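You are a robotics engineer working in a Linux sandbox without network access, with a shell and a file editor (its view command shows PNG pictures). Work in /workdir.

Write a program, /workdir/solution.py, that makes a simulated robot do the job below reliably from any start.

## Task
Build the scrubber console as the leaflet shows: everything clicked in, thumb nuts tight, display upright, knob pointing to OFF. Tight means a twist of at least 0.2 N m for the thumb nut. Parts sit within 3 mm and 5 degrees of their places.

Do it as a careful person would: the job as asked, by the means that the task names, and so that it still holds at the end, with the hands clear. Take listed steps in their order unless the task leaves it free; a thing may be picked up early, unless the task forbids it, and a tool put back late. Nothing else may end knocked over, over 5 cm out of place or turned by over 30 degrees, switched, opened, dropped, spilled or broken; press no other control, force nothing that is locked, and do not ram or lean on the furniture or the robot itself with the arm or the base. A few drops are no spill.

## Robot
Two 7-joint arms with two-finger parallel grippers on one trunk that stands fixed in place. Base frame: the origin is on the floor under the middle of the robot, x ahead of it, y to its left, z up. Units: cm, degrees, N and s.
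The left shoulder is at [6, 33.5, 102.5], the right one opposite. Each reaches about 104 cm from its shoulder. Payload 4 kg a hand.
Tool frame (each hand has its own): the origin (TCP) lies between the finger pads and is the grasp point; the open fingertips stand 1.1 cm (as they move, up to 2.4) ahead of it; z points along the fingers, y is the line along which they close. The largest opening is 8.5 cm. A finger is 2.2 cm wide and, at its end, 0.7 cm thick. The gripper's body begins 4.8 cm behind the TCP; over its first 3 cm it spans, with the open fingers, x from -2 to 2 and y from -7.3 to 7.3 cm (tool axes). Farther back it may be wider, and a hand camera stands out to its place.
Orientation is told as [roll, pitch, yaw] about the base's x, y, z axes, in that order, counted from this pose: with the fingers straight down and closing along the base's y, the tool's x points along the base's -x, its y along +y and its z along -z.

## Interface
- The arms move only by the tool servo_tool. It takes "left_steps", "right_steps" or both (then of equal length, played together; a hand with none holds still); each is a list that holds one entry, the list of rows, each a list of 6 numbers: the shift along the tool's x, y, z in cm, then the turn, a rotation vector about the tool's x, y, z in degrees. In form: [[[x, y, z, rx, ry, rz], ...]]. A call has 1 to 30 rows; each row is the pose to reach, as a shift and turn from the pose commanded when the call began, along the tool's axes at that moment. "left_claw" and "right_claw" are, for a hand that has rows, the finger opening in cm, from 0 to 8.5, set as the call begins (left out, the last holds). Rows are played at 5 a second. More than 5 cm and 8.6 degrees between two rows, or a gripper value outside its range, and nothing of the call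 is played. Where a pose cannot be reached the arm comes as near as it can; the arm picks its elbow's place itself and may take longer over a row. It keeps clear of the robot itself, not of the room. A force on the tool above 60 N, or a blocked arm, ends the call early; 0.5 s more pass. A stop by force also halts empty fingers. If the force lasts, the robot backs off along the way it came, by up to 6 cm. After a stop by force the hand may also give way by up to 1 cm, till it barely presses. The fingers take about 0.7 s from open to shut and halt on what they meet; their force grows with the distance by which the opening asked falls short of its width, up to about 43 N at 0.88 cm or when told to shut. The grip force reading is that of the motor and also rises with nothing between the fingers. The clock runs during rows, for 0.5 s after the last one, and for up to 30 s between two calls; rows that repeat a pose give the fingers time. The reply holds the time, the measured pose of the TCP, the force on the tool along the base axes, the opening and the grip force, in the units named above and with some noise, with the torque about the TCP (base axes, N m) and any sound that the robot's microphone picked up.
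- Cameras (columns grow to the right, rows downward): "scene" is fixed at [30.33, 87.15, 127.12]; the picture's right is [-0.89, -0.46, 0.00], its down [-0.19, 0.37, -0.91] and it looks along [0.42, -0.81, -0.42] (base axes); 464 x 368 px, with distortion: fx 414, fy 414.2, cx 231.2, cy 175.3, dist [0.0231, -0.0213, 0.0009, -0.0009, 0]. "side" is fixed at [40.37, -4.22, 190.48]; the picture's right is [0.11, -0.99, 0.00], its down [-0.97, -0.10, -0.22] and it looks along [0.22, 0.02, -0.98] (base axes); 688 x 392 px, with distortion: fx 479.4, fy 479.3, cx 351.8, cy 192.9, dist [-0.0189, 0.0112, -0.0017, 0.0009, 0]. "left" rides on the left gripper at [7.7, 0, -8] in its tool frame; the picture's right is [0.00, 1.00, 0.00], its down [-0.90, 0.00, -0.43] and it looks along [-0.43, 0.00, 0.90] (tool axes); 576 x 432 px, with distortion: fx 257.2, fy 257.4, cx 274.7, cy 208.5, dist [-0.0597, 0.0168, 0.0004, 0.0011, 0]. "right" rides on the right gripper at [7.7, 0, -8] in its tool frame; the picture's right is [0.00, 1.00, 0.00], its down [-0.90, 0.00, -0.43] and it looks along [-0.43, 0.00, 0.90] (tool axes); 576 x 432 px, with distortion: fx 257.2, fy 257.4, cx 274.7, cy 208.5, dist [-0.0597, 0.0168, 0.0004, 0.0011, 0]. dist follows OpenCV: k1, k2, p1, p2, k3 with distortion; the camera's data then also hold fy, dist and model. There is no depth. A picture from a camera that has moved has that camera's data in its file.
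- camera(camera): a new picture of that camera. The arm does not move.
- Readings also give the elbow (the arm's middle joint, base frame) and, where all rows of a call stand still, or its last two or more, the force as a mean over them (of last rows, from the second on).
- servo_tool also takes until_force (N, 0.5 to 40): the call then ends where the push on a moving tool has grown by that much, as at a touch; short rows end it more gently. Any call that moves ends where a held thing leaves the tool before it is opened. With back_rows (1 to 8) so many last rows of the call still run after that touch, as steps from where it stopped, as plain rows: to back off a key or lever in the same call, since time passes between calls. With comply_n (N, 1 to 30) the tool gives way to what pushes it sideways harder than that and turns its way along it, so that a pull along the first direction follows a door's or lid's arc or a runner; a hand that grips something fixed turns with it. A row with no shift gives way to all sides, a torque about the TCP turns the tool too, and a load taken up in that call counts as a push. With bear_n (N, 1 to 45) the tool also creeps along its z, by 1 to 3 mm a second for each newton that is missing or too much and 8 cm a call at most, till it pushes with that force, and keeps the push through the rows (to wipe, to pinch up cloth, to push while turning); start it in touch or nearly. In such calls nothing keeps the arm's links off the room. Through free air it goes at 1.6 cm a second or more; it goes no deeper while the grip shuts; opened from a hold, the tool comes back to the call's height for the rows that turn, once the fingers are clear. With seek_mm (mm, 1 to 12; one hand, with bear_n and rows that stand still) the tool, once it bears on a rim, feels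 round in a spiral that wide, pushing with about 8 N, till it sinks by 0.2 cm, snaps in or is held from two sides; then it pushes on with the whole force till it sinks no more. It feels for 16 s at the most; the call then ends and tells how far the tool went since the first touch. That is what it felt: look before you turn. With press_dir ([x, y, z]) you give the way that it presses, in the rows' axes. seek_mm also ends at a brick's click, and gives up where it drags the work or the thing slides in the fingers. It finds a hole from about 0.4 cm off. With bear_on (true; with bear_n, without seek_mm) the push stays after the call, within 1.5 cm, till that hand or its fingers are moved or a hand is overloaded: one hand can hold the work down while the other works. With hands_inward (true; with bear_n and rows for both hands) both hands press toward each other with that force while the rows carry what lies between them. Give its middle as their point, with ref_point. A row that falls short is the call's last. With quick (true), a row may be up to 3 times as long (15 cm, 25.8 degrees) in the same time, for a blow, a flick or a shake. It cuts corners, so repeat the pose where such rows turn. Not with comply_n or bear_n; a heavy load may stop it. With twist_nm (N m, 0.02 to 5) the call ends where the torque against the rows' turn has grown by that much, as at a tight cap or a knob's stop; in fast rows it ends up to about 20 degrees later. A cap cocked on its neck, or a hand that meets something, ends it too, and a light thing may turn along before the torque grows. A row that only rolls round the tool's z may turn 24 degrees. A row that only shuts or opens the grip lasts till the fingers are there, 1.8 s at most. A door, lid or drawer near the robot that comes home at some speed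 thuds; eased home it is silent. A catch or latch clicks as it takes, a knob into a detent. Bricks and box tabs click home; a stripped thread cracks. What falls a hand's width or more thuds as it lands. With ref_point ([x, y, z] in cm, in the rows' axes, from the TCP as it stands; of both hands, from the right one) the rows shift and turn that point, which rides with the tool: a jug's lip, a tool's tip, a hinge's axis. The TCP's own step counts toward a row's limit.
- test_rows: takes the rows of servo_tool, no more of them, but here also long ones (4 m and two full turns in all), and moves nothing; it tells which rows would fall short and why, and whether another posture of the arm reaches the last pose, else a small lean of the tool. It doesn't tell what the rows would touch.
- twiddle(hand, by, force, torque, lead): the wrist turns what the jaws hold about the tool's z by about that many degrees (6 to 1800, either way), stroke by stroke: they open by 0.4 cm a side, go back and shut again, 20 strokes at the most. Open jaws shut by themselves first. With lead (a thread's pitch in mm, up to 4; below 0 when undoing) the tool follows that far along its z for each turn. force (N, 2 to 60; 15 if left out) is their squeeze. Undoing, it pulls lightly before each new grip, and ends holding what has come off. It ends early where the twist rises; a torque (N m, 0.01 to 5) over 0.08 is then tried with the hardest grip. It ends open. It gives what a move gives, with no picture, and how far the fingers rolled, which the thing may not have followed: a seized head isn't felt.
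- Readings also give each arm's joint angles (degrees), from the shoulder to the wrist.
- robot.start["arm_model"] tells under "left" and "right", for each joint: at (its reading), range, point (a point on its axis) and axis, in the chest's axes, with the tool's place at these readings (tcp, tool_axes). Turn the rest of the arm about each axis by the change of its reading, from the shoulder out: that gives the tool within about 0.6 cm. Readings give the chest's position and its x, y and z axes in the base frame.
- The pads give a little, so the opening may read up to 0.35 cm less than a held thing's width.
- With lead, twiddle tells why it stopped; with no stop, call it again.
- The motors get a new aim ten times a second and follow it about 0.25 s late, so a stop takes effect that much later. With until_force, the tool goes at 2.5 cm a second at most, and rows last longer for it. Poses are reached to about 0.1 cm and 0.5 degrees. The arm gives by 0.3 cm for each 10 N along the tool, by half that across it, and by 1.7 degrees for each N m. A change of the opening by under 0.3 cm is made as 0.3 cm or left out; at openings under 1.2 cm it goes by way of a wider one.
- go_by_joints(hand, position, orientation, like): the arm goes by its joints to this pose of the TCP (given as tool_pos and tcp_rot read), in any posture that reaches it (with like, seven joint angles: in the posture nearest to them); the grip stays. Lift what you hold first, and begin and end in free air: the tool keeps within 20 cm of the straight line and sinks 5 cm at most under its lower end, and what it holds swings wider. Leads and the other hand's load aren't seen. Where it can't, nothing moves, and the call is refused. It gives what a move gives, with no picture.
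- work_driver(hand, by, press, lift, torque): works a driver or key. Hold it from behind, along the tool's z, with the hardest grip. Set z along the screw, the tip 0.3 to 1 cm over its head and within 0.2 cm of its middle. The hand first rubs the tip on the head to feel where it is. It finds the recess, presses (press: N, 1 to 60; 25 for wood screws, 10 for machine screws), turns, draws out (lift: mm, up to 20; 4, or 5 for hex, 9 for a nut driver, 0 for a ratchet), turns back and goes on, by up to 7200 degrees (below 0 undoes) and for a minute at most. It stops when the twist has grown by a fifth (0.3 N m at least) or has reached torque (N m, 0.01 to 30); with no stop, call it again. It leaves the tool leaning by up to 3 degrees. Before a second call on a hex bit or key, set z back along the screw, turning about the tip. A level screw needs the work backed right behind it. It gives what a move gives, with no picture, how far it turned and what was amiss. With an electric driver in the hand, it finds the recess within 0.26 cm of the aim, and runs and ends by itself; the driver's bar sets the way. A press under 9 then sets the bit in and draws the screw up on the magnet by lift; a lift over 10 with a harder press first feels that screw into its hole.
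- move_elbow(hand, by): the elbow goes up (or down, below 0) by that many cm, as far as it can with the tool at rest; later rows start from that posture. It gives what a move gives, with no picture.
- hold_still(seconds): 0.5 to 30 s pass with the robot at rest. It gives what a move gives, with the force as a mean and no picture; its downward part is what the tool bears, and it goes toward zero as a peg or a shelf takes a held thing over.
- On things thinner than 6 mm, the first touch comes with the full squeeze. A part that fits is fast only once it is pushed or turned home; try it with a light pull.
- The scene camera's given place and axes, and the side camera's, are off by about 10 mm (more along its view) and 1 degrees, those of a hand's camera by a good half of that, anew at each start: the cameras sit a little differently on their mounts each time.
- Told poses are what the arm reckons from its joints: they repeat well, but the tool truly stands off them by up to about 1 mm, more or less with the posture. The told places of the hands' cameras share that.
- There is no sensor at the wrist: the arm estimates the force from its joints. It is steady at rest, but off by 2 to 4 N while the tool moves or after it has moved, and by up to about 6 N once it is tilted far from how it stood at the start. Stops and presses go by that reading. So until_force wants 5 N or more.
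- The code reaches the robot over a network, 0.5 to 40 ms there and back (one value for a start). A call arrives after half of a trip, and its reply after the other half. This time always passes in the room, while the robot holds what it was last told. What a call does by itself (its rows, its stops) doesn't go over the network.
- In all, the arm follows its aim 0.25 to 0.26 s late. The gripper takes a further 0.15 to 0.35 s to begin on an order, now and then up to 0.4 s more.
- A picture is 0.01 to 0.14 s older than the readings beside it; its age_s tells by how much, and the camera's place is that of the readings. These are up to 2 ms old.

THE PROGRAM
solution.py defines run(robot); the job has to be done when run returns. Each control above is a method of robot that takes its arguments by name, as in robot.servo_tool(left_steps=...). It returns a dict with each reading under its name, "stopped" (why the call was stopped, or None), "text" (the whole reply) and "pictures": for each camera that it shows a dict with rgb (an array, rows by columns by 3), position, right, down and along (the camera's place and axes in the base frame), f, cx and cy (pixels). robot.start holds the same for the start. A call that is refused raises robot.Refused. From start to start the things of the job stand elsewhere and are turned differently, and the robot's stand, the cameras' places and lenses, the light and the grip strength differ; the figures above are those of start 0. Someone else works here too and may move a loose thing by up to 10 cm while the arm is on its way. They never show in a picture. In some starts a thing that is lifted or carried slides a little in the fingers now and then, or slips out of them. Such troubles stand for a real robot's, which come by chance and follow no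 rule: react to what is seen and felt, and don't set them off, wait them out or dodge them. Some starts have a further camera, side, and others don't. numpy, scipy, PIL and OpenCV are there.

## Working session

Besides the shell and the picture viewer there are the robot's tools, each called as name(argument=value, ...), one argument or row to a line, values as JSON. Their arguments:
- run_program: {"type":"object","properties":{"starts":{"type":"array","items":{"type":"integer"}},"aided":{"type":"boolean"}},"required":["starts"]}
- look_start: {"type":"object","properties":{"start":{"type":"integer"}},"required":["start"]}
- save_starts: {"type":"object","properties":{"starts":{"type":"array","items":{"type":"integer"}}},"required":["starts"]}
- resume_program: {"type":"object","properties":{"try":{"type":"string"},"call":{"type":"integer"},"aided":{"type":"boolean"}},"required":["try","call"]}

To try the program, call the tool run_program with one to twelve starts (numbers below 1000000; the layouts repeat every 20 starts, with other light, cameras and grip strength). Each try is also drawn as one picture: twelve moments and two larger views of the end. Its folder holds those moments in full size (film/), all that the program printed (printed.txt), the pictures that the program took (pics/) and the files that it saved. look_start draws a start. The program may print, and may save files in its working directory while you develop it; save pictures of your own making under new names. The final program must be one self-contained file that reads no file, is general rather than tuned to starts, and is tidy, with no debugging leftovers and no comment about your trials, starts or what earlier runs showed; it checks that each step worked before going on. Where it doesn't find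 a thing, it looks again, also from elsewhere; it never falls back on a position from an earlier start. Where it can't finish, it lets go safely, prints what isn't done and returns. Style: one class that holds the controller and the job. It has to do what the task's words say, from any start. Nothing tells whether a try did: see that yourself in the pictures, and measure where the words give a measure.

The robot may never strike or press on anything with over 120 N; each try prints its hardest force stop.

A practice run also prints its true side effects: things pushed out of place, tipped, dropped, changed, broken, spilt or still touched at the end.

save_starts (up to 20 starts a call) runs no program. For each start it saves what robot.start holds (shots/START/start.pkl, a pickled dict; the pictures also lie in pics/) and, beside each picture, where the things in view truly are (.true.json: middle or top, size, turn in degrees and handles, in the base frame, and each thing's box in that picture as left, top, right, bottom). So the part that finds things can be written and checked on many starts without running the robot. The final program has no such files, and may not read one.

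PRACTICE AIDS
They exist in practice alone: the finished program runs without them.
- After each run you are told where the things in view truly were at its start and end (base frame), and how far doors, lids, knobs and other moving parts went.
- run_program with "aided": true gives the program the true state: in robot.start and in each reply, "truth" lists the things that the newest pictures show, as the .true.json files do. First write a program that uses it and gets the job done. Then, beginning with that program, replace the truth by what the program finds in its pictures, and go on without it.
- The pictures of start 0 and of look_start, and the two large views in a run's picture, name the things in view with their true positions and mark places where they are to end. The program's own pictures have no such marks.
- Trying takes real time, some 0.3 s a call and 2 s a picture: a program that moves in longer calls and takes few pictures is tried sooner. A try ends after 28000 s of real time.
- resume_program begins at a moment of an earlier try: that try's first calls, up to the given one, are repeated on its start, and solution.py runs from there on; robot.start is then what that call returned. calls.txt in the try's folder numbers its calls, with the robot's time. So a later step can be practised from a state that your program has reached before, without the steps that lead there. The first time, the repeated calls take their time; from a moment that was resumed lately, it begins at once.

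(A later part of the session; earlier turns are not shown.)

```bash
cd /workdir; ls; wc -l src/*; cat mk.sh; cat src/a_models.py
```

```text
base.py
cal0.pkl
calib.py
cals.pkl
cfg.json
dev.py
efit.py
ex1.py
ex2.py
ex3.py
ex4.py
ex5.py
exp.py
g1.py
lg.sh
meas.py
mk.sh
mont.py
ortho_all.py
pics
prof.py
runs
shots
solution.py
src
src_bak_1020
start0
t_big.py
t_cal.py
t_close.py
t_common.py
t_det.py
t_fall.py
t_fall2.py
t_knob.py
t_ov.py
t_p.py
t_sl.py
v
  150 src/a_models.py
  499 src/b_vision.py
  508 src/c_job.py
  111 src/z_dev.py
 1268 total
#!/bin/sh
# dev build: mk.sh UPTO [state] [skip list] [extra json]
cd /workdir; cat src/a_models.py src/b_vision.py src/c_job.py src/z_dev.py > solution.py; python -c "import ast;ast.parse(open('solution.py').read())"; python -m pyflakes solution.py 2>/dev/null | head
[ -n "$1" ] && echo "{\"upto\": $1, \"state\": \"$2\", \"skip\": [$3]${4:+, $4}}" > cfg.json; cat cfg.json
"""Builds the scrubber console in the order of its leaflet.

Everything is found with the hand cameras, by fitting simple solid models to the pictures.
Units are cm, degrees and N. A pose is a 4 x 4 matrix. A part's own frame has its origin in the
middle of its foot and z up; on the finished console x runs to the reader's right and y away.
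"""
from types import SimpleNamespace as Record

import cv2
import numpy as np
from scipy import fft
from scipy.ndimage import zoom as zoom_array
from scipy.optimize import least_squares
from scipy.spatial.transform import Rotation

# ---------------------------------------------------------------- the parts

BENCH_Z, BENCH_X, BENCH_Y = 74.0, (50.5, 100.0), 68.0
COLOURS = {
    'bench': (125, 160, 138), 'slate': (79, 86, 92), 'rim': (105, 116, 127), 'board': (68, 131, 84),
    'yellow': (232, 208, 70), 'brass': (218, 190, 86), 'red': (202, 74, 66), 'green': (68, 168, 94),
    'blue': (68, 112, 194), 'purple': (144, 97, 196), 'orange': (231, 154, 70),
    'white': (222, 225, 220), 'grey': (166, 175, 174), 'black': (64, 68, 66), 'dark': (30, 30, 24),
    'screen': (191, 213, 183), 'cream': (203, 208, 187), 'chrome': (180, 191, 184),
}


def disc(r, x=0.0, y=0.0):
    """A circle, as points with their outward normals."""
    a = np.linspace(0, 2 * np.pi, 16 if r < 0.5 else 32, endpoint=False)
    normals = np.c_[np.cos(a), np.sin(a)]
    points = normals * r + (x, y)
    return Record(centre=np.array([x, y]), half=np.zeros(2), r=r, corners=points, points=points, normals=normals)


def oblong(w, h, x=0.0, y=0.0):
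    """A rectangle, as its corners and as points along its sides with their outward normals."""
    half = np.array([w, h]) / 2
    points, normals = [], []
    for n in np.array([(1, 0), (0, 1), (-1, 0), (0, -1)]):
        along = np.array([-n[1], n[0]])
        span = abs(along @ half) - 0.22
        for t in np.linspace(-span, span, int(4 * span ** 0.7) + 3) if span > 0 else [0]:
            points.append(n * half + t * along + (x, y))
            normals.append(n)
    corners = half * [(1, 1), (-1, 1), (-1, -1), (1, -1)] + (x, y)
    corners = np.r_[corners, points] if max(w, h) > 6 else corners
    return Record(centre=np.array([x, y]), half=half, r=0.0, corners=corners,
                  points=np.array(points), normals=np.array(normals))


def block(outline, z0, z1, colour, taper=1.0, edges='top'):
    """A convex piece of a solid. Edges names the outlines that are sharp enough to measure by."""
    def lift(points, z, scale):
        return np.c_[outline.centre + (points - outline.centre) * scale, np.full(len(points), z)]
    levels = [level for word, level in (('top', (z1, taper)), ('foot', (z0, 1.0))) if word in edges]
    return Record(foot=lift(outline.corners, z0, 1.0), top=lift(outline.corners, z1, taper), z0=z0, z1=z1,
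                  outline=outline, colour=colour, points=[lift(outline.points, *level) for level in levels],
                  normals=[np.c_[outline.normals, np.zeros(len(outline.normals))] for _ in levels])


def decal(outline, z, colour, edges='top'):
    """A flat patch of colour that faces up, or down if it is at the solid's foot."""
    return block(outline, z, z, colour, edges=edges)


def solid(colour, blocks, symmetry, **more):
    """Symmetry is the turn that leaves a part looking the same; it is 0 for a round part."""
    corners = np.vstack([np.r_[b.foot, b.top] for b in blocks])
    sharp = [(i, p, n) for i, b in enumerate(blocks) for p, n in zip(b.points, b.normals)]
    return Record(colour=colour, blocks=blocks, symmetry=symmetry, corners=corners,
                  size=np.ptp(corners, axis=0), radius=np.linalg.norm(corners[:, :2], axis=1).max(),
                  owner=np.concatenate([np.full(len(p), i) for i, p, _ in sharp]),
                  points=np.vstack([p for _, p, _ in sharp]), normals=np.vstack([n for _, _, n in sharp]), **more)


RIM_Z, BOSS_Z, STUD_TOP, PLATE = 5.9, 1.9, 7.5, 0.6
STUDS = ((-11.3, 0.8), (11.3, 0.8))
SOCKETS = ((-5.4, 2.1), (-5.4, -2.1))
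HOLDERS = {'yellow': (5.0, -3.1), 'red': (5.0, 0.0), 'green': (5.0, 3.1)}
LENS_HOLES = {'purple': (8.0, 5.4), 'orange': (-8.0, 5.4)}
BUTTON_HOLES = {'white': (4.6, -4.5), 'blue': (-4.6, -4.5), 'green': (-9.2, -4.5)}
WINDOW, SHAFT, COLLAR = (0.0, 5.0), (9.2, -4.5), (0.0, -0.8)


def make_solids():
    bosses = ((-3, 0), (4, 0), (-7.8, 4), (7.8, -4))
    housing = [block(oblong(26, 16), 0, RIM_Z, 'rim'), decal(oblong(25.2, 15.2), RIM_Z, 'slate')]
    housing += [decal(disc(0.6, *at), BOSS_Z, 'rim') for at in bosses]

    board = [block(oblong(17.6, 10), 0, PLATE, 'board')]
    board += [decal(disc(0.37, *at), PLATE, 'dark') for at in ((7.8, 3.2), (-7.8, -4))]
    for at in SOCKETS:
        board += [block(oblong(3.5, 3.5, *at), PLATE, 1.2, 'cream'), decal(oblong(2.9, 2.9, *at), 1.2, 'board', '')]
    for colour, at in HOLDERS.items():
        board += [block(oblong(2.9, 2.2, *at), PLATE, 1.2, colour), decal(oblong(2.3, 1.6, *at), 1.2, 'board', '')]
    board += [block(oblong(3.42, 5), PLATE, 2.5, 'black', edges='')]
    board += [decal(oblong(0.22, 5, 0.534 * i), 2.5, 'white') for i in range(-3, 4)]

    fascia = [block(oblong(26, 16), 0, PLATE, 'slate'), decal(oblong(8.9, 2.7, *WINDOW), PLATE, 'bench', '')]
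    for holes, r in ((LENS_HOLES, 1.31), (BUTTON_HOLES, 1.71)):
        for colour, at in holes.items():
            fascia += [decal(disc(r, *at), PLATE, colour), decal(disc(r - 0.25, *at), PLATE, 'slate')]
    fascia += [block(disc(0.9, *SHAFT), PLATE, 0.78, 'grey'), block(disc(2.1, *COLLAR), PLATE, 1.7, 'yellow'),
               decal(disc(1.13, *COLLAR), 1.7, 'dark')]

    solids = {
        'housing': solid('slate', housing, 360),
        'board': solid('board', board, 360),
        'fascia': solid('slate', fascia, 360),
        'relay': solid('black', [block(oblong(2.8, 2.8), 0, 2.6, 'black', edges='top foot'),
                                 decal(oblong(2.0, 0.4), 2.6, 'grey', '')], 180),
        'nut': solid('brass', [block(disc(0.75), 0, 0.4, 'brass', edges=''),
                               block(disc(1.32), 0.4, 1.5, 'brass', edges='top foot'),
                               decal(disc(0.34), 1.5, 'dark'), decal(disc(0.34), 0, 'dark', '')], 0),
        'display': solid('screen', [block(oblong(8.8, 2.6), 0, 1.2, 'black', edges='foot'),
                                    block(oblong(9.6, 3.4), 1.2, 2.0, 'black'),
                                    decal(oblong(8.46, 2.46), 2.0, 'screen'),
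                                    decal(oblong(4.84, 0.5, -1.37, -0.66), 2.0, 'black')], 360),
        'knob': solid('grey', [block(disc(1.43), 0, 1.55, 'grey'),
                               decal(oblong(0.25, 0.95, 0, 0.7), 1.8, 'red', ''), decal(disc(0.4), 0, 'dark', '')], 360),
        'stop button': solid('red', [block(disc(1.1), 0, 2.0, 'black', edges='foot'),
                                     block(disc(1.45), 2.0, 2.5, 'black', edges=''),
                                     block(disc(1.9), 2.5, 3.6, 'red', edges='foot'),
                                     block(disc(1.9), 3.6, 4.05, 'red', taper=0.84, edges='foot')], 0),
    }
    for colour in HOLDERS:
        solids[colour + ' fuse'] = solid(colour, [block(oblong(2.2, 1.5), 0, 2.5, colour, edges='top foot'),
                                                  decal(oblong(1.44, 0.94), 2.5, 'white'),
                                                  decal(oblong(0.8, 0.5), 2.5, 'grey', '')], 180)
    for colour in LENS_HOLES:
        solids[colour + ' lens'] = solid(colour, [block(disc(0.8), 0, 1.2, 'black', edges='foot'),
                                                  block(disc(1.05), 1.2, 1.55, 'chrome', edges=''),
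                                                  block(disc(1.05), 1.55, 2.05, colour, edges='foot'),
                                                  block(disc(1.05), 2.05, 2.65, colour, taper=0.5, edges='foot')], 0)
    for colour in BUTTON_HOLES:
        solids[colour + ' button'] = solid(colour, [block(disc(1.1), 0, 1.2, 'black', edges='foot'),
                                                    block(disc(1.42), 1.2, 2.05, 'chrome'),
                                                    block(disc(1.15), 2.05, 2.45, colour)], 0)
    return solids


SOLIDS = make_solids()

JIG = solid('slate', [block(oblong(31, 19.6), 0, 0.8, 'slate')]
            + [block(oblong(4, 4, 12.4 * i, 7.4 * j), 0.8, 2.5, 'cream') for i in (-1, 1) for j in (-1, 1)]
            + [block(oblong(26, 16), 0.8, 1.2, 'slate')], 360)
WALLS = solid('slate', [block(oblong(*size), 1.2, RIM_Z, 'slate') for side in (-1, 1)
                        for size in ((26, 0.4, 0, 7.8 * side), (0.4, 16, 12.8 * side, 0), (2, 2, 11.3 * side, 0.8))]
              + [block(disc(0.3, *at), RIM_Z, STUD_TOP, 'chrome') for at in STUDS], 360)
```

```bash
cd /workdir; cat src/b_vision.py
```

```text
# ---------------------------------------------------------------- poses

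def pose(position=(0, 0, 0), turn=(0, 0, 0)):
    """A pose from a position and a rotation vector in degrees."""
    result = np.eye(4)
    result[:3, :3] = Rotation.from_rotvec(turn, degrees=True).as_matrix()
    result[:3, 3] = position
    return result


def shifted(frame, shift):
    """The pose moved along the base axes."""
    return pose(shift) @ frame


def carry(frame, points):
    return np.asarray(points, float) @ frame[:3, :3].T + frame[:3, 3]


def inverse(frame):
    return np.linalg.inv(frame)


def turn_of(frame):
    return Rotation.from_matrix(frame[:3, :3]).as_rotvec(degrees=True)


def yaw_of(frame):
    return np.degrees(np.arctan2(frame[1, 0], frame[0, 0]))


def lean_of(frame):
    return np.degrees(np.arccos(np.clip(frame[2, 2], -1, 1)))


def wrap(angle, period=360):
    return (angle + period / 2) % period - period / 2


# ---------------------------------------------------------------- pictures

def make_view(picture, correction):
    """A picture with its camera's pose, its colours scaled so that the bench has its usual one."""
    told = np.eye(4)
    told[:3, :3] = Rotation.from_matrix(np.array([picture[k] for k in ('right', 'down', 'along')]).T).as_matrix()
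    told[:3, 3] = picture['position']
    rgb = picture['rgb'].astype(np.float32)
    r, g, b = rgb[::3, ::3].reshape(-1, 3).T
    bench = (g > 1.12 * r) & (g < 1.5 * r) & (g > 1.03 * b) & (g > 90)
    if bench.mean() > 0.03:
        rgb *= np.array(COLOURS['bench'], np.float32) / [np.median(c[bench]) for c in (r, g, b)]
    lens = np.array([[picture['f'], 0, picture['cx']], [0, picture.get('fy', picture['f']), picture['cy']], [0, 0, 1]])
    return Record(rgb=cv2.GaussianBlur(rgb, (0, 0), 0.6), told=told, frame=told @ correction, lens=lens,
                  dist=np.array(picture.get('dist', np.zeros(5)), float), shape=rgb.shape[:2],
                  hidden=np.zeros(rgb.shape[:2], np.uint8), misfits={})


def project(view, points, frame=None):
    """The pixels of points given in the base frame, as seen from the view's pose or another."""
    frame = view.frame if frame is None else frame
    local = (np.reshape(points, (-1, 3)) - frame[:3, 3]) @ frame[:3, :3]
    x, y = np.clip(local[:, :2] / np.maximum(local[:, 2:], 0.5), -3, 3).T
    k1, k2, p1, p2, k3 = view.dist
    r2 = np.minimum(x * x + y * y, 3)
    gain = 1 + r2 * (k1 + r2 * (k2 + r2 * k3))
    bent = np.c_[x * gain + 2 * p1 * x * y + p2 * (r2 + 2 * x * x), y * gain + p1 * (r2 + 2 * y * y) + 2 * p2 * x * y]
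    return bent * np.diag(view.lens)[:2] + view.lens[:2, 2]


def back_project(view, pixel, z):
    """The point at height z that a pixel shows."""
    x, y = cv2.undistortPoints(np.array([[pixel]], float), view.lens, view.dist)[0, 0]
    ray = view.frame[:3, :3] @ (x, y, 1)
    return view.frame[:3, 3] + ray * (z - view.frame[2, 3]) / min(ray[2], -0.05)


def pixels_per_cm(view, point):
    return view.lens[0, 0] / max(carry(inverse(view.frame), point)[2], 3)


def misfit(view, colour):
    """How far each pixel is from a colour under any usual shading: 0 fits, 1 is another colour."""
    if colour not in view.misfits:
        tint = np.array(COLOURS[colour], np.float32)
        low, high = {'bench': (0.55, 1.15), 'white': (0.85, 1.3), 'screen': (0.85, 1.3), 'chrome': (0.45, 1.3),
                     'dark': (0.0, 2.2), 'black': (0.3, 1.5), 'slate': (0.55, 1.5), 'rim': (0.45, 1.2),
                     'grey': (0.55, 1.12)}.get(colour, (0.5, 1.25))
        shade = np.clip(view.rgb @ (tint / (tint @ tint)), low, high)
        off = np.linalg.norm(view.rgb - shade[..., None] * tint, axis=2)
        room = np.linalg.norm(view.rgb, axis=2) * (0.09 if colour == 'bench' else 0.2) + 6
        view.misfits[colour] = np.minimum(off / room, 1)
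    return view.misfits[colour]


P = dict(c=0.5, g=0.06, w=0.15)


def sharpness(view):
    """How much of an edge each pixel lies on, from 0 to 1."""
    if 'edges' not in view.misfits:
        slopes = np.dstack([cv2.Scharr(view.rgb, -1, *way) / 32 for way in ((1, 0), (0, 1))])
        slope = np.linalg.norm(slopes, axis=2) / (np.linalg.norm(view.rgb, axis=2) + 40)
        view.misfits['edges'] = np.tanh(cv2.GaussianBlur(slope, (0, 0), 0.5) / P['g'])
    return view.misfits['edges']


def fill(image, pixels, value):
    cv2.fillConvexPoly(image, cv2.convexHull(np.round(pixels * 16).astype(np.int32)), int(value), shift=4)


def draw(view, shape, frame, corner=(0, 0), size=None, zoom=1.0):
    """A picture of a solid: 0 beside it, 2 i + 1 on the side of its block i and 2 i + 2 on an end of that."""
    image = np.zeros(view.shape if size is None else size, np.uint8)
    eye = carry(inverse(frame), view.frame[:3, 3])[2]
    order = list(enumerate(shape.blocks))
    if eye < shape.size[2]:
        order.sort(key=lambda item: -abs(np.clip(eye, item[1].z0, item[1].z1) - eye))
    for i, b in order:
        foot, top = np.split((project(view, carry(frame, np.r_[b.foot, b.top])) - corner) * zoom, 2)
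        if b.z1 > b.z0:
            fill(image, np.r_[foot, top], 2 * i + 1)
        if eye > b.z1 > 0:
            fill(image, top, 2 * i + 2)
        elif eye < b.z0 and (b.z1 > b.z0 or b.z0 == 0):
            fill(image, foot, 2 * i + 2)
    return image


def cut(image, corner, size):
    """A part of an image, with zeros where it reaches over the border."""
    move = np.float32([[1, 0, -corner[0]], [0, 1, -corner[1]]])
    return cv2.warpAffine(image, move, (int(size[1]), int(size[0])), flags=cv2.INTER_NEAREST)


def grow(mask, by):
    return cv2.dilate(mask.astype(np.uint8), cv2.getStructuringElement(cv2.MORPH_ELLIPSE, (2 * int(by) + 1,) * 2)) > 0


def unexplained(view, things):
    """Each pixel's misfit to what it should show: the bench, or the last of the (solid, pose) pairs over it."""
    colours, image = list(COLOURS), np.zeros(view.shape, int)
    for shape, frame in things:
        labels = draw(view, shape, frame)
        table = np.array([0] + [colours.index(b.colour) for b in shape.blocks for _ in range(2)])
        image = np.where(labels > 0, table[labels], image)
    return np.min([np.where(grow(image == i, 2), misfit(view, colours[i]), 1) for i in np.unique(image)], axis=0)


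def middle_of(shape, frame):
    return carry(frame, (0, 0, shape.size[2] / 2))


def match(view, shape, frames, behind, leeway, edge_weight=0):
    """How well each of the given poses of a solid fits, once it is shifted sideways by up to leeway.

    Behind is each pixel's misfit to what would be seen without the solid. Each result tells the
    pose, the area that it explains, and the shares that fit, that lie clear around it and are seen.
    """
    scale = pixels_per_cm(view, middle_of(shape, frames[0]))
    step = max(1, int(shape.radius * scale / 40))
    pad = int(leeway * scale / step) + 1
    outline = np.vstack([project(view, carry(f, shape.corners)) for f in frames])
    corner = np.floor(outline.min(0)).astype(int) - 8
    size = (np.ceil(outline.max(0) + 8 - corner)[::-1] // step + 1).astype(int)
    if max(size) > 400:
        return []
    wide = (size + 2 * pad) * step

    def window(image):
        return cv2.resize(cut(image * (view.hidden == 0), corner - pad * step, wide), tuple(wide[::-1] // step),
                          interpolation=cv2.INTER_AREA)
    grid = [fft.next_fast_len(int(n), real=True) for n in size + 2 * pad]
    spectra = {c: fft.rfft2(window(behind - misfit(view, c)), grid) for c in {b.colour for b in shape.blocks}}
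    masks = {c: np.array([0] + [b.colour == c for b in shape.blocks for _ in range(2)], np.float32) for c in spectra}
    windows = window(np.ones_like(behind)), window(1 - behind)
    edges = fft.rfft2(window(edge_weight * scale / step * (sharpness(view) - P['c'])), grid) if edge_weight else None
    results = []
    for frame in frames:
        image = draw(view, shape, frame, corner + (step - 1) / 2, size, 1 / step)
        total = sum(spectra[c] * fft.rfft2(masks[c][image], grid).conj() for c in spectra)
        if edge_weight:
            lines = cv2.morphologyEx(image, cv2.MORPH_GRADIENT, cv2.getStructuringElement(cv2.MORPH_CROSS, (3, 3))) > 0
            total += edges * fft.rfft2(lines.astype(np.float32), grid).conj()
        total = fft.irfft2(total, grid)
        _, top, _, (u, v) = cv2.minMaxLoc(total[:2 * pad + 1, :2 * pad + 1])
        seen, clear = (w[v:v + size[0], u:u + size[1]] for w in windows)
        body, middle = image > 0, middle_of(shape, frame)
        halo = grow(body, 0.45 * scale / step + 1) & ~grow(body, 0.1 * scale / step + 1)
        shift = back_project(view, project(view, middle)[0] + (np.array([u, v]) - pad) * step, middle[2]) - middle
        results.append(Record(frame=shifted(frame, shift), area=top * (step / scale) ** 2,
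                              fit=top / max(seen[body].sum(), 1), clear=clear[halo].sum() / max(seen[halo].sum(), 1),
                              seen=seen[body].sum() / max(body.sum(), 1)))
    return results


def best(matches):
    return max(matches, key=lambda m: m.area, default=None)


def patches(view, shape, colours, behind, z):
    """Points at height z where enough of some colours is seen to be a solid, the best first."""
    mask = (np.min([misfit(view, c) for c in colours], axis=0) < behind - 0.3) & (view.hidden == 0)
    width = np.sqrt(shape.size[0] * shape.size[1]) * view.lens[0, 0] / max(view.frame[2, 3] - z, 8)
    step = max(1, int(width / 10))
    share = cv2.resize(mask.astype(np.float32), None, fx=1 / step, fy=1 / step, interpolation=cv2.INTER_AREA)
    share = cv2.GaussianBlur(share, (0, 0), 0.4 * width / step, borderType=cv2.BORDER_CONSTANT)
    peaks = np.argwhere((share == cv2.dilate(share, np.ones((5, 5)))) & (share > 0.12))
    points = [back_project(view, (np.array([u, v]) + 0.5) * step, z)
              for v, u in sorted(peaks, key=lambda at: -share[tuple(at)])]
    return [p for p in points if BENCH_X[0] < p[0] < BENCH_X[1] and abs(p[1]) < BENCH_Y]


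def hide(view, shape, frame, margin=3):
    view.hidden |= grow(draw(view, shape, frame), margin).astype(np.uint8)


def follow_pointer(view, frame):
    """The pose of a knob-sized part, turned so that its y runs along the red mark on its top; None if it has none."""
    shape = SOLIDS['knob']
    rows, columns = np.nonzero(grow(draw(view, shape, frame) == 0, 1) == 0)
    r, g, b = view.rgb[rows, columns].T
    redness = np.maximum(r - np.maximum(g, b) - 15, 0)
    top = carry(frame, (0, 0, shape.size[2]))
    if redness.sum() < 1.5 * pixels_per_cm(view, top) ** 2 or np.count_nonzero(redness) < 3:
        return None
    pixels = np.c_[columns, rows][redness > 0]
    mark = carry(inverse(frame), [back_project(view, pixel, top[2]) for pixel in pixels])[:, :2]
    along = np.linalg.eigh(np.cov(mark.T, aweights=redness[redness > 0]))[1][:, 1]
    x, y = along * np.sign(along @ mark.mean(0))
    return frame @ pose(turn=(0, 0, np.degrees(np.arctan2(-x, y))))


def candidates(view, kind, behind):
    """Where a part of this kind may stand on the bench in a view."""
    shape = SOLIDS[kind]
    large = shape.radius > 4
    yaws = [0] if kind == 'knob' else np.arange(0, shape.symmetry or 1, 6 if large else 12)
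    found = []
    for x, y, _ in patches(view, shape, [shape.colour], behind, BENCH_Z + 0.8 * shape.size[2])[:2 if large else 8]:
        frames = [pose((x, y, BENCH_Z), (0, 0, yaw)) for yaw in yaws]
        m = best(match(view, shape, frames, behind, 1.0 + 0.25 * shape.radius))
        if m is None or m.seen < 0.55 or m.fit < 0.25 or m.clear < 0.6:
            continue
        if kind in ('knob', 'white button'):
            pointed = follow_pointer(view, m.frame)
            if (pointed is None) == (kind == 'knob'):
                continue
            m.frame = m.frame if pointed is None else pointed
        found.append(Record(kind=kind, **vars(m)))
    return found


def gaps(points, frame, blocks):
    """The least distance from some points to each block, which counts as filled down to the bench."""
    local = carry(inverse(frame), points)
    result = []
    for b in blocks:
        over = abs(local[:, :2] - b.outline.centre) - b.outline.half
        beside = np.linalg.norm(np.maximum(over, 0), axis=1) + np.minimum(over.max(1), 0) - b.outline.r
        both = np.c_[beside, local[:, 2] - b.z1]
        result.append((np.linalg.norm(np.maximum(both, 0), axis=1) + np.minimum(both.max(1), 0)).min())
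    return result


def overlap(one, other):
    """Whether two sightings claim the same piece of the bench."""
    small, large = sorted((one, other), key=lambda part: SOLIDS[part.kind].radius)
    return min(gaps(small.frame[None, :3, 3], large.frame, SOLIDS[large.kind].blocks)) < 0.4


def vacant(view, part):
    """Whether a view shows bare bench where a part was seen before."""
    body = (draw(view, SOLIDS[part.kind], part.frame) > 0) & (view.hidden == 0)
    return body.sum() > 150 and misfit(view, 'bench')[body].mean() < 0.35


def spot(view, kinds):
    """The parts of these kinds that stand on the bench in a view, the large ones masked off for the small."""
    behind = misfit(view, 'bench')
    view = Record(**{**vars(view), 'hidden': view.hidden.copy()})
    found = []
    for group in (['fascia'], ['board'], ['display'], [kind for kind in SOLIDS if SOLIDS[kind].radius < 4]):
        options = [m for kind in group if kind in kinds for m in candidates(view, kind, behind)]
        for m in sorted(options, key=lambda m: -m.area * m.clear):
            if not any(overlap(m, other) for other in found):
                found.append(m)
                hide(view, SOLIDS[m.kind], m.frame)
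    return found


def fallen_poses(shape, point, step):
    """The ways in which a small part may lie after a fall, with its middle at a point; it is upright in the first."""
    if shape.blocks[0].outline.r:
        leans = [(lean, 0, 0) for lean in (0, 36, 72, 90, 125, 180)]
    else:
        leans = [(0, 0, 0), (180, 0, 0), (90, 0, 0), (0, 90, 0) if shape.symmetry < 360 else (-90, 0, 0)]
    frames = []
    for lean in leans:
        period = shape.symmetry if lean[0] in (0, 180) and not lean[1] else 360
        frames += [pose(point, (0, 0, yaw)) @ pose(turn=lean) @ pose((0, 0, -shape.size[2] / 2))
                   for yaw in np.arange(0, period or 1, step)]
    return frames


def strays(view, shape, behind, z):
    """Where a view shows a small part, however it lies, if its middle is at height z."""
    points = patches(view, shape, {b.colour for b in shape.blocks}, behind, z)[:8]
    found = [best(match(view, shape, fallen_poses(shape, point, 30), behind, 1.5)) for point in points]
    return [m for m in found if m and m.seen > 0.5]


def examine(views, behinds, shape, point):
    """How a small part near a point lies, as some views show it together, and how well that fits."""
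    for step, leeway in ((30, 2.5), (10, 1.0)):
        frames = fallen_poses(shape, point, step)
        results = [match(view, shape, frames, behind, leeway, P['w']) for view, behind in zip(views, behinds)]
        ways = list(zip(*results))
        matches = max(ways, key=lambda way: sum(m.area for m in way))
        rows, sides = [0.1 * np.eye(3)], [0.1 * point]
        for view, m in zip(views, matches):
            ray = middle_of(shape, m.frame) - view.frame[:3, 3]
            rows.append((np.eye(3) - np.outer(ray, ray) / (ray @ ray)) * max(m.area, 0))
            sides.append(rows[-1] @ view.frame[:3, 3])
        point = np.linalg.lstsq(np.vstack(rows), np.concatenate(sides), rcond=None)[0]
    frame = matches[0].frame
    return shifted(frame, point - middle_of(shape, frame)), np.median([m.fit for m in matches]), ways


def find_edges(view, shape, frame, camera, reach):
    """For each sharp edge point of a solid that is in sight, where the picture shows that edge."""
    view = Record(**{**vars(view), 'frame': camera})
    points = carry(frame, shape.points)
    at = project(view, points)
    along = project(view, points + 0.01 * np.cross((0, 0, 1), shape.normals) @ frame[:3, :3].T) - at
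    normal = along[:, ::-1] * (1, -1) / (np.linalg.norm(along, axis=1, keepdims=True) + 1e-9)
    normal *= np.sign(np.sum((project(view, points + 0.01 * shape.normals @ frame[:3, :3].T) - at) * normal, 1))[:, None]

    def sample(image, offsets, way=cv2.INTER_NEAREST, zoom=1, border=0):
        where = ((at[:, None] + np.asarray(offsets)[None, :, None] * normal[:, None]) * zoom).astype(np.float32)
        return cv2.remap(image, where[..., 0], where[..., 1], way, borderValue=border)
    inner, outer = sample(draw(view, shape, frame, size=np.array(view.shape) * 2, zoom=2), (-1, 1), zoom=2).T.astype(int)
    visible = ((inner - 1) // 2 == shape.owner) & (outer < inner)
    visible &= sample(view.hidden, (-2, 0, 2), border=1).max(1) == 0

    offsets = np.arange(-reach - 1, reach + 1.01, 0.25)
    profile = sample(view.rgb, offsets, cv2.INTER_CUBIC)
    tints = np.array([(0, 0, 0)] + [np.array(COLOURS[b.colour]) * k for b in shape.blocks for k in (0.6, 1.0)])
    contrast = np.where(outer[:, None] > 0, tints[outer], profile[:, -4:].mean(1)) - tints[inner]
    visible &= np.linalg.norm(contrast, axis=1) > 25
    contrast /= np.linalg.norm(contrast, axis=1, keepdims=True) + 1e-9
    level = np.einsum('nsc,nc->ns', profile, contrast)
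    slope, offsets = level[:, 4:] - level[:, :-4], offsets[2:-2]
    peak = (slope[:, 1:-1] >= slope[:, :-2]) & (slope[:, 1:-1] >= slope[:, 2:])
    k = np.argmax(peak * slope[:, 1:-1] * np.exp(-0.5 * (offsets[1:-1] / reach) ** 2), axis=1) + 1
    a, b, c = (slope[np.arange(len(k)), k + i] for i in (-1, 0, 1))
    found = visible & (b >= a) & (b >= c) & (b > 5)
    offset = offsets[k] + 0.125 * (a - c) / np.minimum(a - 2 * b + c, -1e-6)
    return Record(points=shape.points[found], pixels=(at + offset[:, None] * normal)[found], normals=normal[found],
                  expected=visible.sum())


def fit_edges(views, shape, place, spread, reaches):
    """Least squares fit of a solid's edges to some views.

    Place(x, view) gives the poses of the solid and the camera for the unknowns x, which are
    expected within spread of 0. Returns x and the share of the edges that lie where they should.
    """
    spread = np.asarray(spread, float)
    x = np.zeros(len(spread))
    for reach in reaches:
        edges = [find_edges(view, shape, *place(x, view), reach) for view in views]

        def misses(at):
            rows = []
            for view, e in zip(views, edges):
                frame, camera = place(at, view)
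                rows.append(np.sum((project(view, carry(frame, e.points), camera) - e.pixels) * e.normals, 1))
            return np.concatenate(rows)
        miss = misses(x)
        slopes = np.array([(misses(x + d) - miss) * 1e3 for d in np.diag(spread) * 1e-3]).T
        step = np.zeros(len(x))
        for width in (1.0, 0.6, 0.35, 0.25):
            weights = 1 / (1 + ((miss + slopes @ step) / (width * reach)) ** 2)
            weighted = slopes.T * weights
            step = -np.linalg.solve(weighted @ slopes + np.eye(len(x)), weighted @ miss + x / spread)
        x = x + step * spread
    return x, np.sum(abs(misses(x)) < 0.8) / max(sum(e.expected for e in edges), 12)


def refine(view, shape, frame, spread, reaches=(3, 2, 1.5), axes=None):
    """A solid's pose corrected by its edges, within spread along and about its own or the given axes."""
    pivot = pose(carry(frame, (0, 0, shape.size[2])))
    pivot[:3, :3] = (frame if axes is None else axes)[:3, :3]
    local = inverse(pivot) @ frame

    def place(x, seen):
        return pivot @ pose(x[:3], x[3:]) @ local, seen.frame
    x, share = fit_edges([view], shape, place, spread, reaches)
    frame = place(x, view)[0]
    pointed = follow_pointer(view, frame) if shape is SOLIDS['knob'] else None
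    return frame if pointed is None else pointed, share


def find_plate(view, shape, behind):
    """The pose of the board or the fascia, which may lean on something after a fall; or None."""
    leans = [(0, 0, 0)] + [(20 * i, 20 * j, 0) for i, j in ((1, 0), (-1, 0), (0, 1), (0, -1))]
    options = []
    for z in (BENCH_Z + 1.5, BENCH_Z + 5):
        for point in patches(view, shape, [shape.colour], behind, z)[:2]:
            for lean in leans:
                frames = [pose(point, (0, 0, yaw)) @ pose(turn=lean) for yaw in range(-150, -29, 6)]
                options.append(best(match(view, shape, frames, behind, 0.4 * shape.radius)))
    fits = [refine(view, shape, m.frame, (1, 1, 2, 10, 10, 4), (12, 9, 6, 4, 3, 2, 1.5))
            for m in sorted((m for m in options if m and m.seen > 0.6), key=lambda m: -m.area)[:10]]
    DEBUG[:] = [round(f[1], 2) for f in fits]
    frame, share = max(fits, key=lambda fit: fit[1], default=(None, 0))
    return frame if share > 0.65 else None


DEBUG = []


def find_housing(view):
    """The housing's pose as one view shows it, or None."""
    shape, behind = SOLIDS['housing'], misfit(view, 'bench')
    options = [best(match(view, shape, [pose((x, y, BENCH_Z), (0, 0, yaw)) for yaw in range(-135, -44, 3)], behind, 4))
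               for x, y, _ in patches(view, shape, ['slate'], behind, BENCH_Z + RIM_Z)[:3]]
    fits = [refine(view, shape, m.frame, (1, 1, 0.5, 0.3, 0.3, 2), (8, 5, 3, 2)) for m in options if m]
    frame, share = max(fits, key=lambda fit: fit[1], default=(None, 0))
    return frame if share > 0.7 else None


def calibrate(views, sightings):
    """The camera's error on its mount and the housing's pose, from its poses as some views show it."""
    shape, level = SOLIDS['housing'], pose((*sightings[0][:2, 3], BENCH_Z + 0.07), (0, 0, yaw_of(sightings[0])))
    spread = np.array([0.5] * 3 + [0.7] * 3 + [1, 1, 0.02, 0.03, 0.03, 2])

    def place(x, view):
        return level @ pose(x[6:9], x[9:]), view.told @ pose(x[:3], x[3:6])

    def disagreement(x):
        rows = [0.1 * x / spread]
        for view, sighting in zip(views, sightings):
            housing, camera = place(x, view)
            seen = camera @ inverse(view.frame) @ sighting
            rows.append((carry(seen, shape.corners[:8]) - carry(housing, shape.corners[:8])).ravel())
        return np.concatenate(rows)
    rough = least_squares(disagreement, np.zeros(12)).x
    x, share = fit_edges(views, shape, lambda x, view: place(rough + x, view), 0.6 * spread, (7, 5, 3, 2, 1.5, 1.5))
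    x += rough
    return pose(x[:3], x[3:6]), level @ pose(x[6:9], x[9:]), share


# ---------------------------------------------------------------- the gripper

CAMERA_ON_TOOL = np.array([[0, -0.902, -0.432, 7.7], [1, 0, 0, 0], [0, -0.432, 0.902, -8.0], [0, 0, 0, 1]])
WRIST_BACK, ARM_LENGTH = 31.0, 73.5


def fingertip(width):
    """How far the fingertips stand ahead of the TCP at an opening."""
    return np.sqrt(5.68 ** 2 - (width / 2 - 0.544) ** 2) - 3.2


def gripper_boxes(width):
    """The gripper as convex pieces, each the corners of two rectangles in the tool's frame."""
    tip, y = fingertip(width), width / 2
    finger = [(tip, 1.1, y, y + 0.75), (tip - 2.2, 1.1, y, y + 1.2), (tip - 3.8, 1.1, y, y + 2.0)]
    links = [(tip - 3.8, 2.0, y, y + 2.4), (tip - 5.0, 2.0, y, y + 3.2), (-8.0, 2.0, 0.5, 6.9)]
    pieces = [[(x * w, side * b, z) for z, w, *bounds in pair for x in (-1, 1) for b in bounds]
              for side in (-1, 1) for chain in (finger, links) for pair in zip(chain, chain[1:])]
    palm = [(x * w, b * h, z) for z, w, h in ((-4.8, 2.0, 2.0), (-8.0, 3.8, 3.8)) for x in (-1, 1) for b in (-1, 1)]
    return np.array(pieces + [palm])


def gripper_mask(view, width, margin):
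    tool = view.told @ inverse(CAMERA_ON_TOOL)
    mask = np.zeros(view.shape, np.uint8)
    for piece in gripper_boxes(width):
        fill(mask, project(view, carry(tool, piece)), 1)
    return grow(mask, margin).astype(np.uint8)


def gripper_points(width):
    """Points all over the gripper, in the tool's frame."""
    grids = [zoom_array(piece.reshape(2, 2, 2, 3), (3, 2.5, 1.5, 1), order=1) for piece in gripper_boxes(width)]
    return np.reshape(grids, (-1, 3))


def attitude(heading, tilt):
    """The tool with its fingers down and tilted towards the heading, its camera on that side."""
    return pose(turn=(0, 0, heading)) @ pose(turn=(0, -tilt, 0)) @ np.diag([1.0, -1, -1, 1])


def grip_pose(grip, heading, tilt):
    """The tool's pose in a part's frame. The tilted pads hold the part close to their lowest corner."""
    corner = pose((-1.1, 0, fingertip(grip.width)))
    return pose(turn=(0, 0, 90 + heading)) @ shifted(attitude(0, tilt), (-grip.ahead, 0, grip.low)) @ inverse(corner)
```

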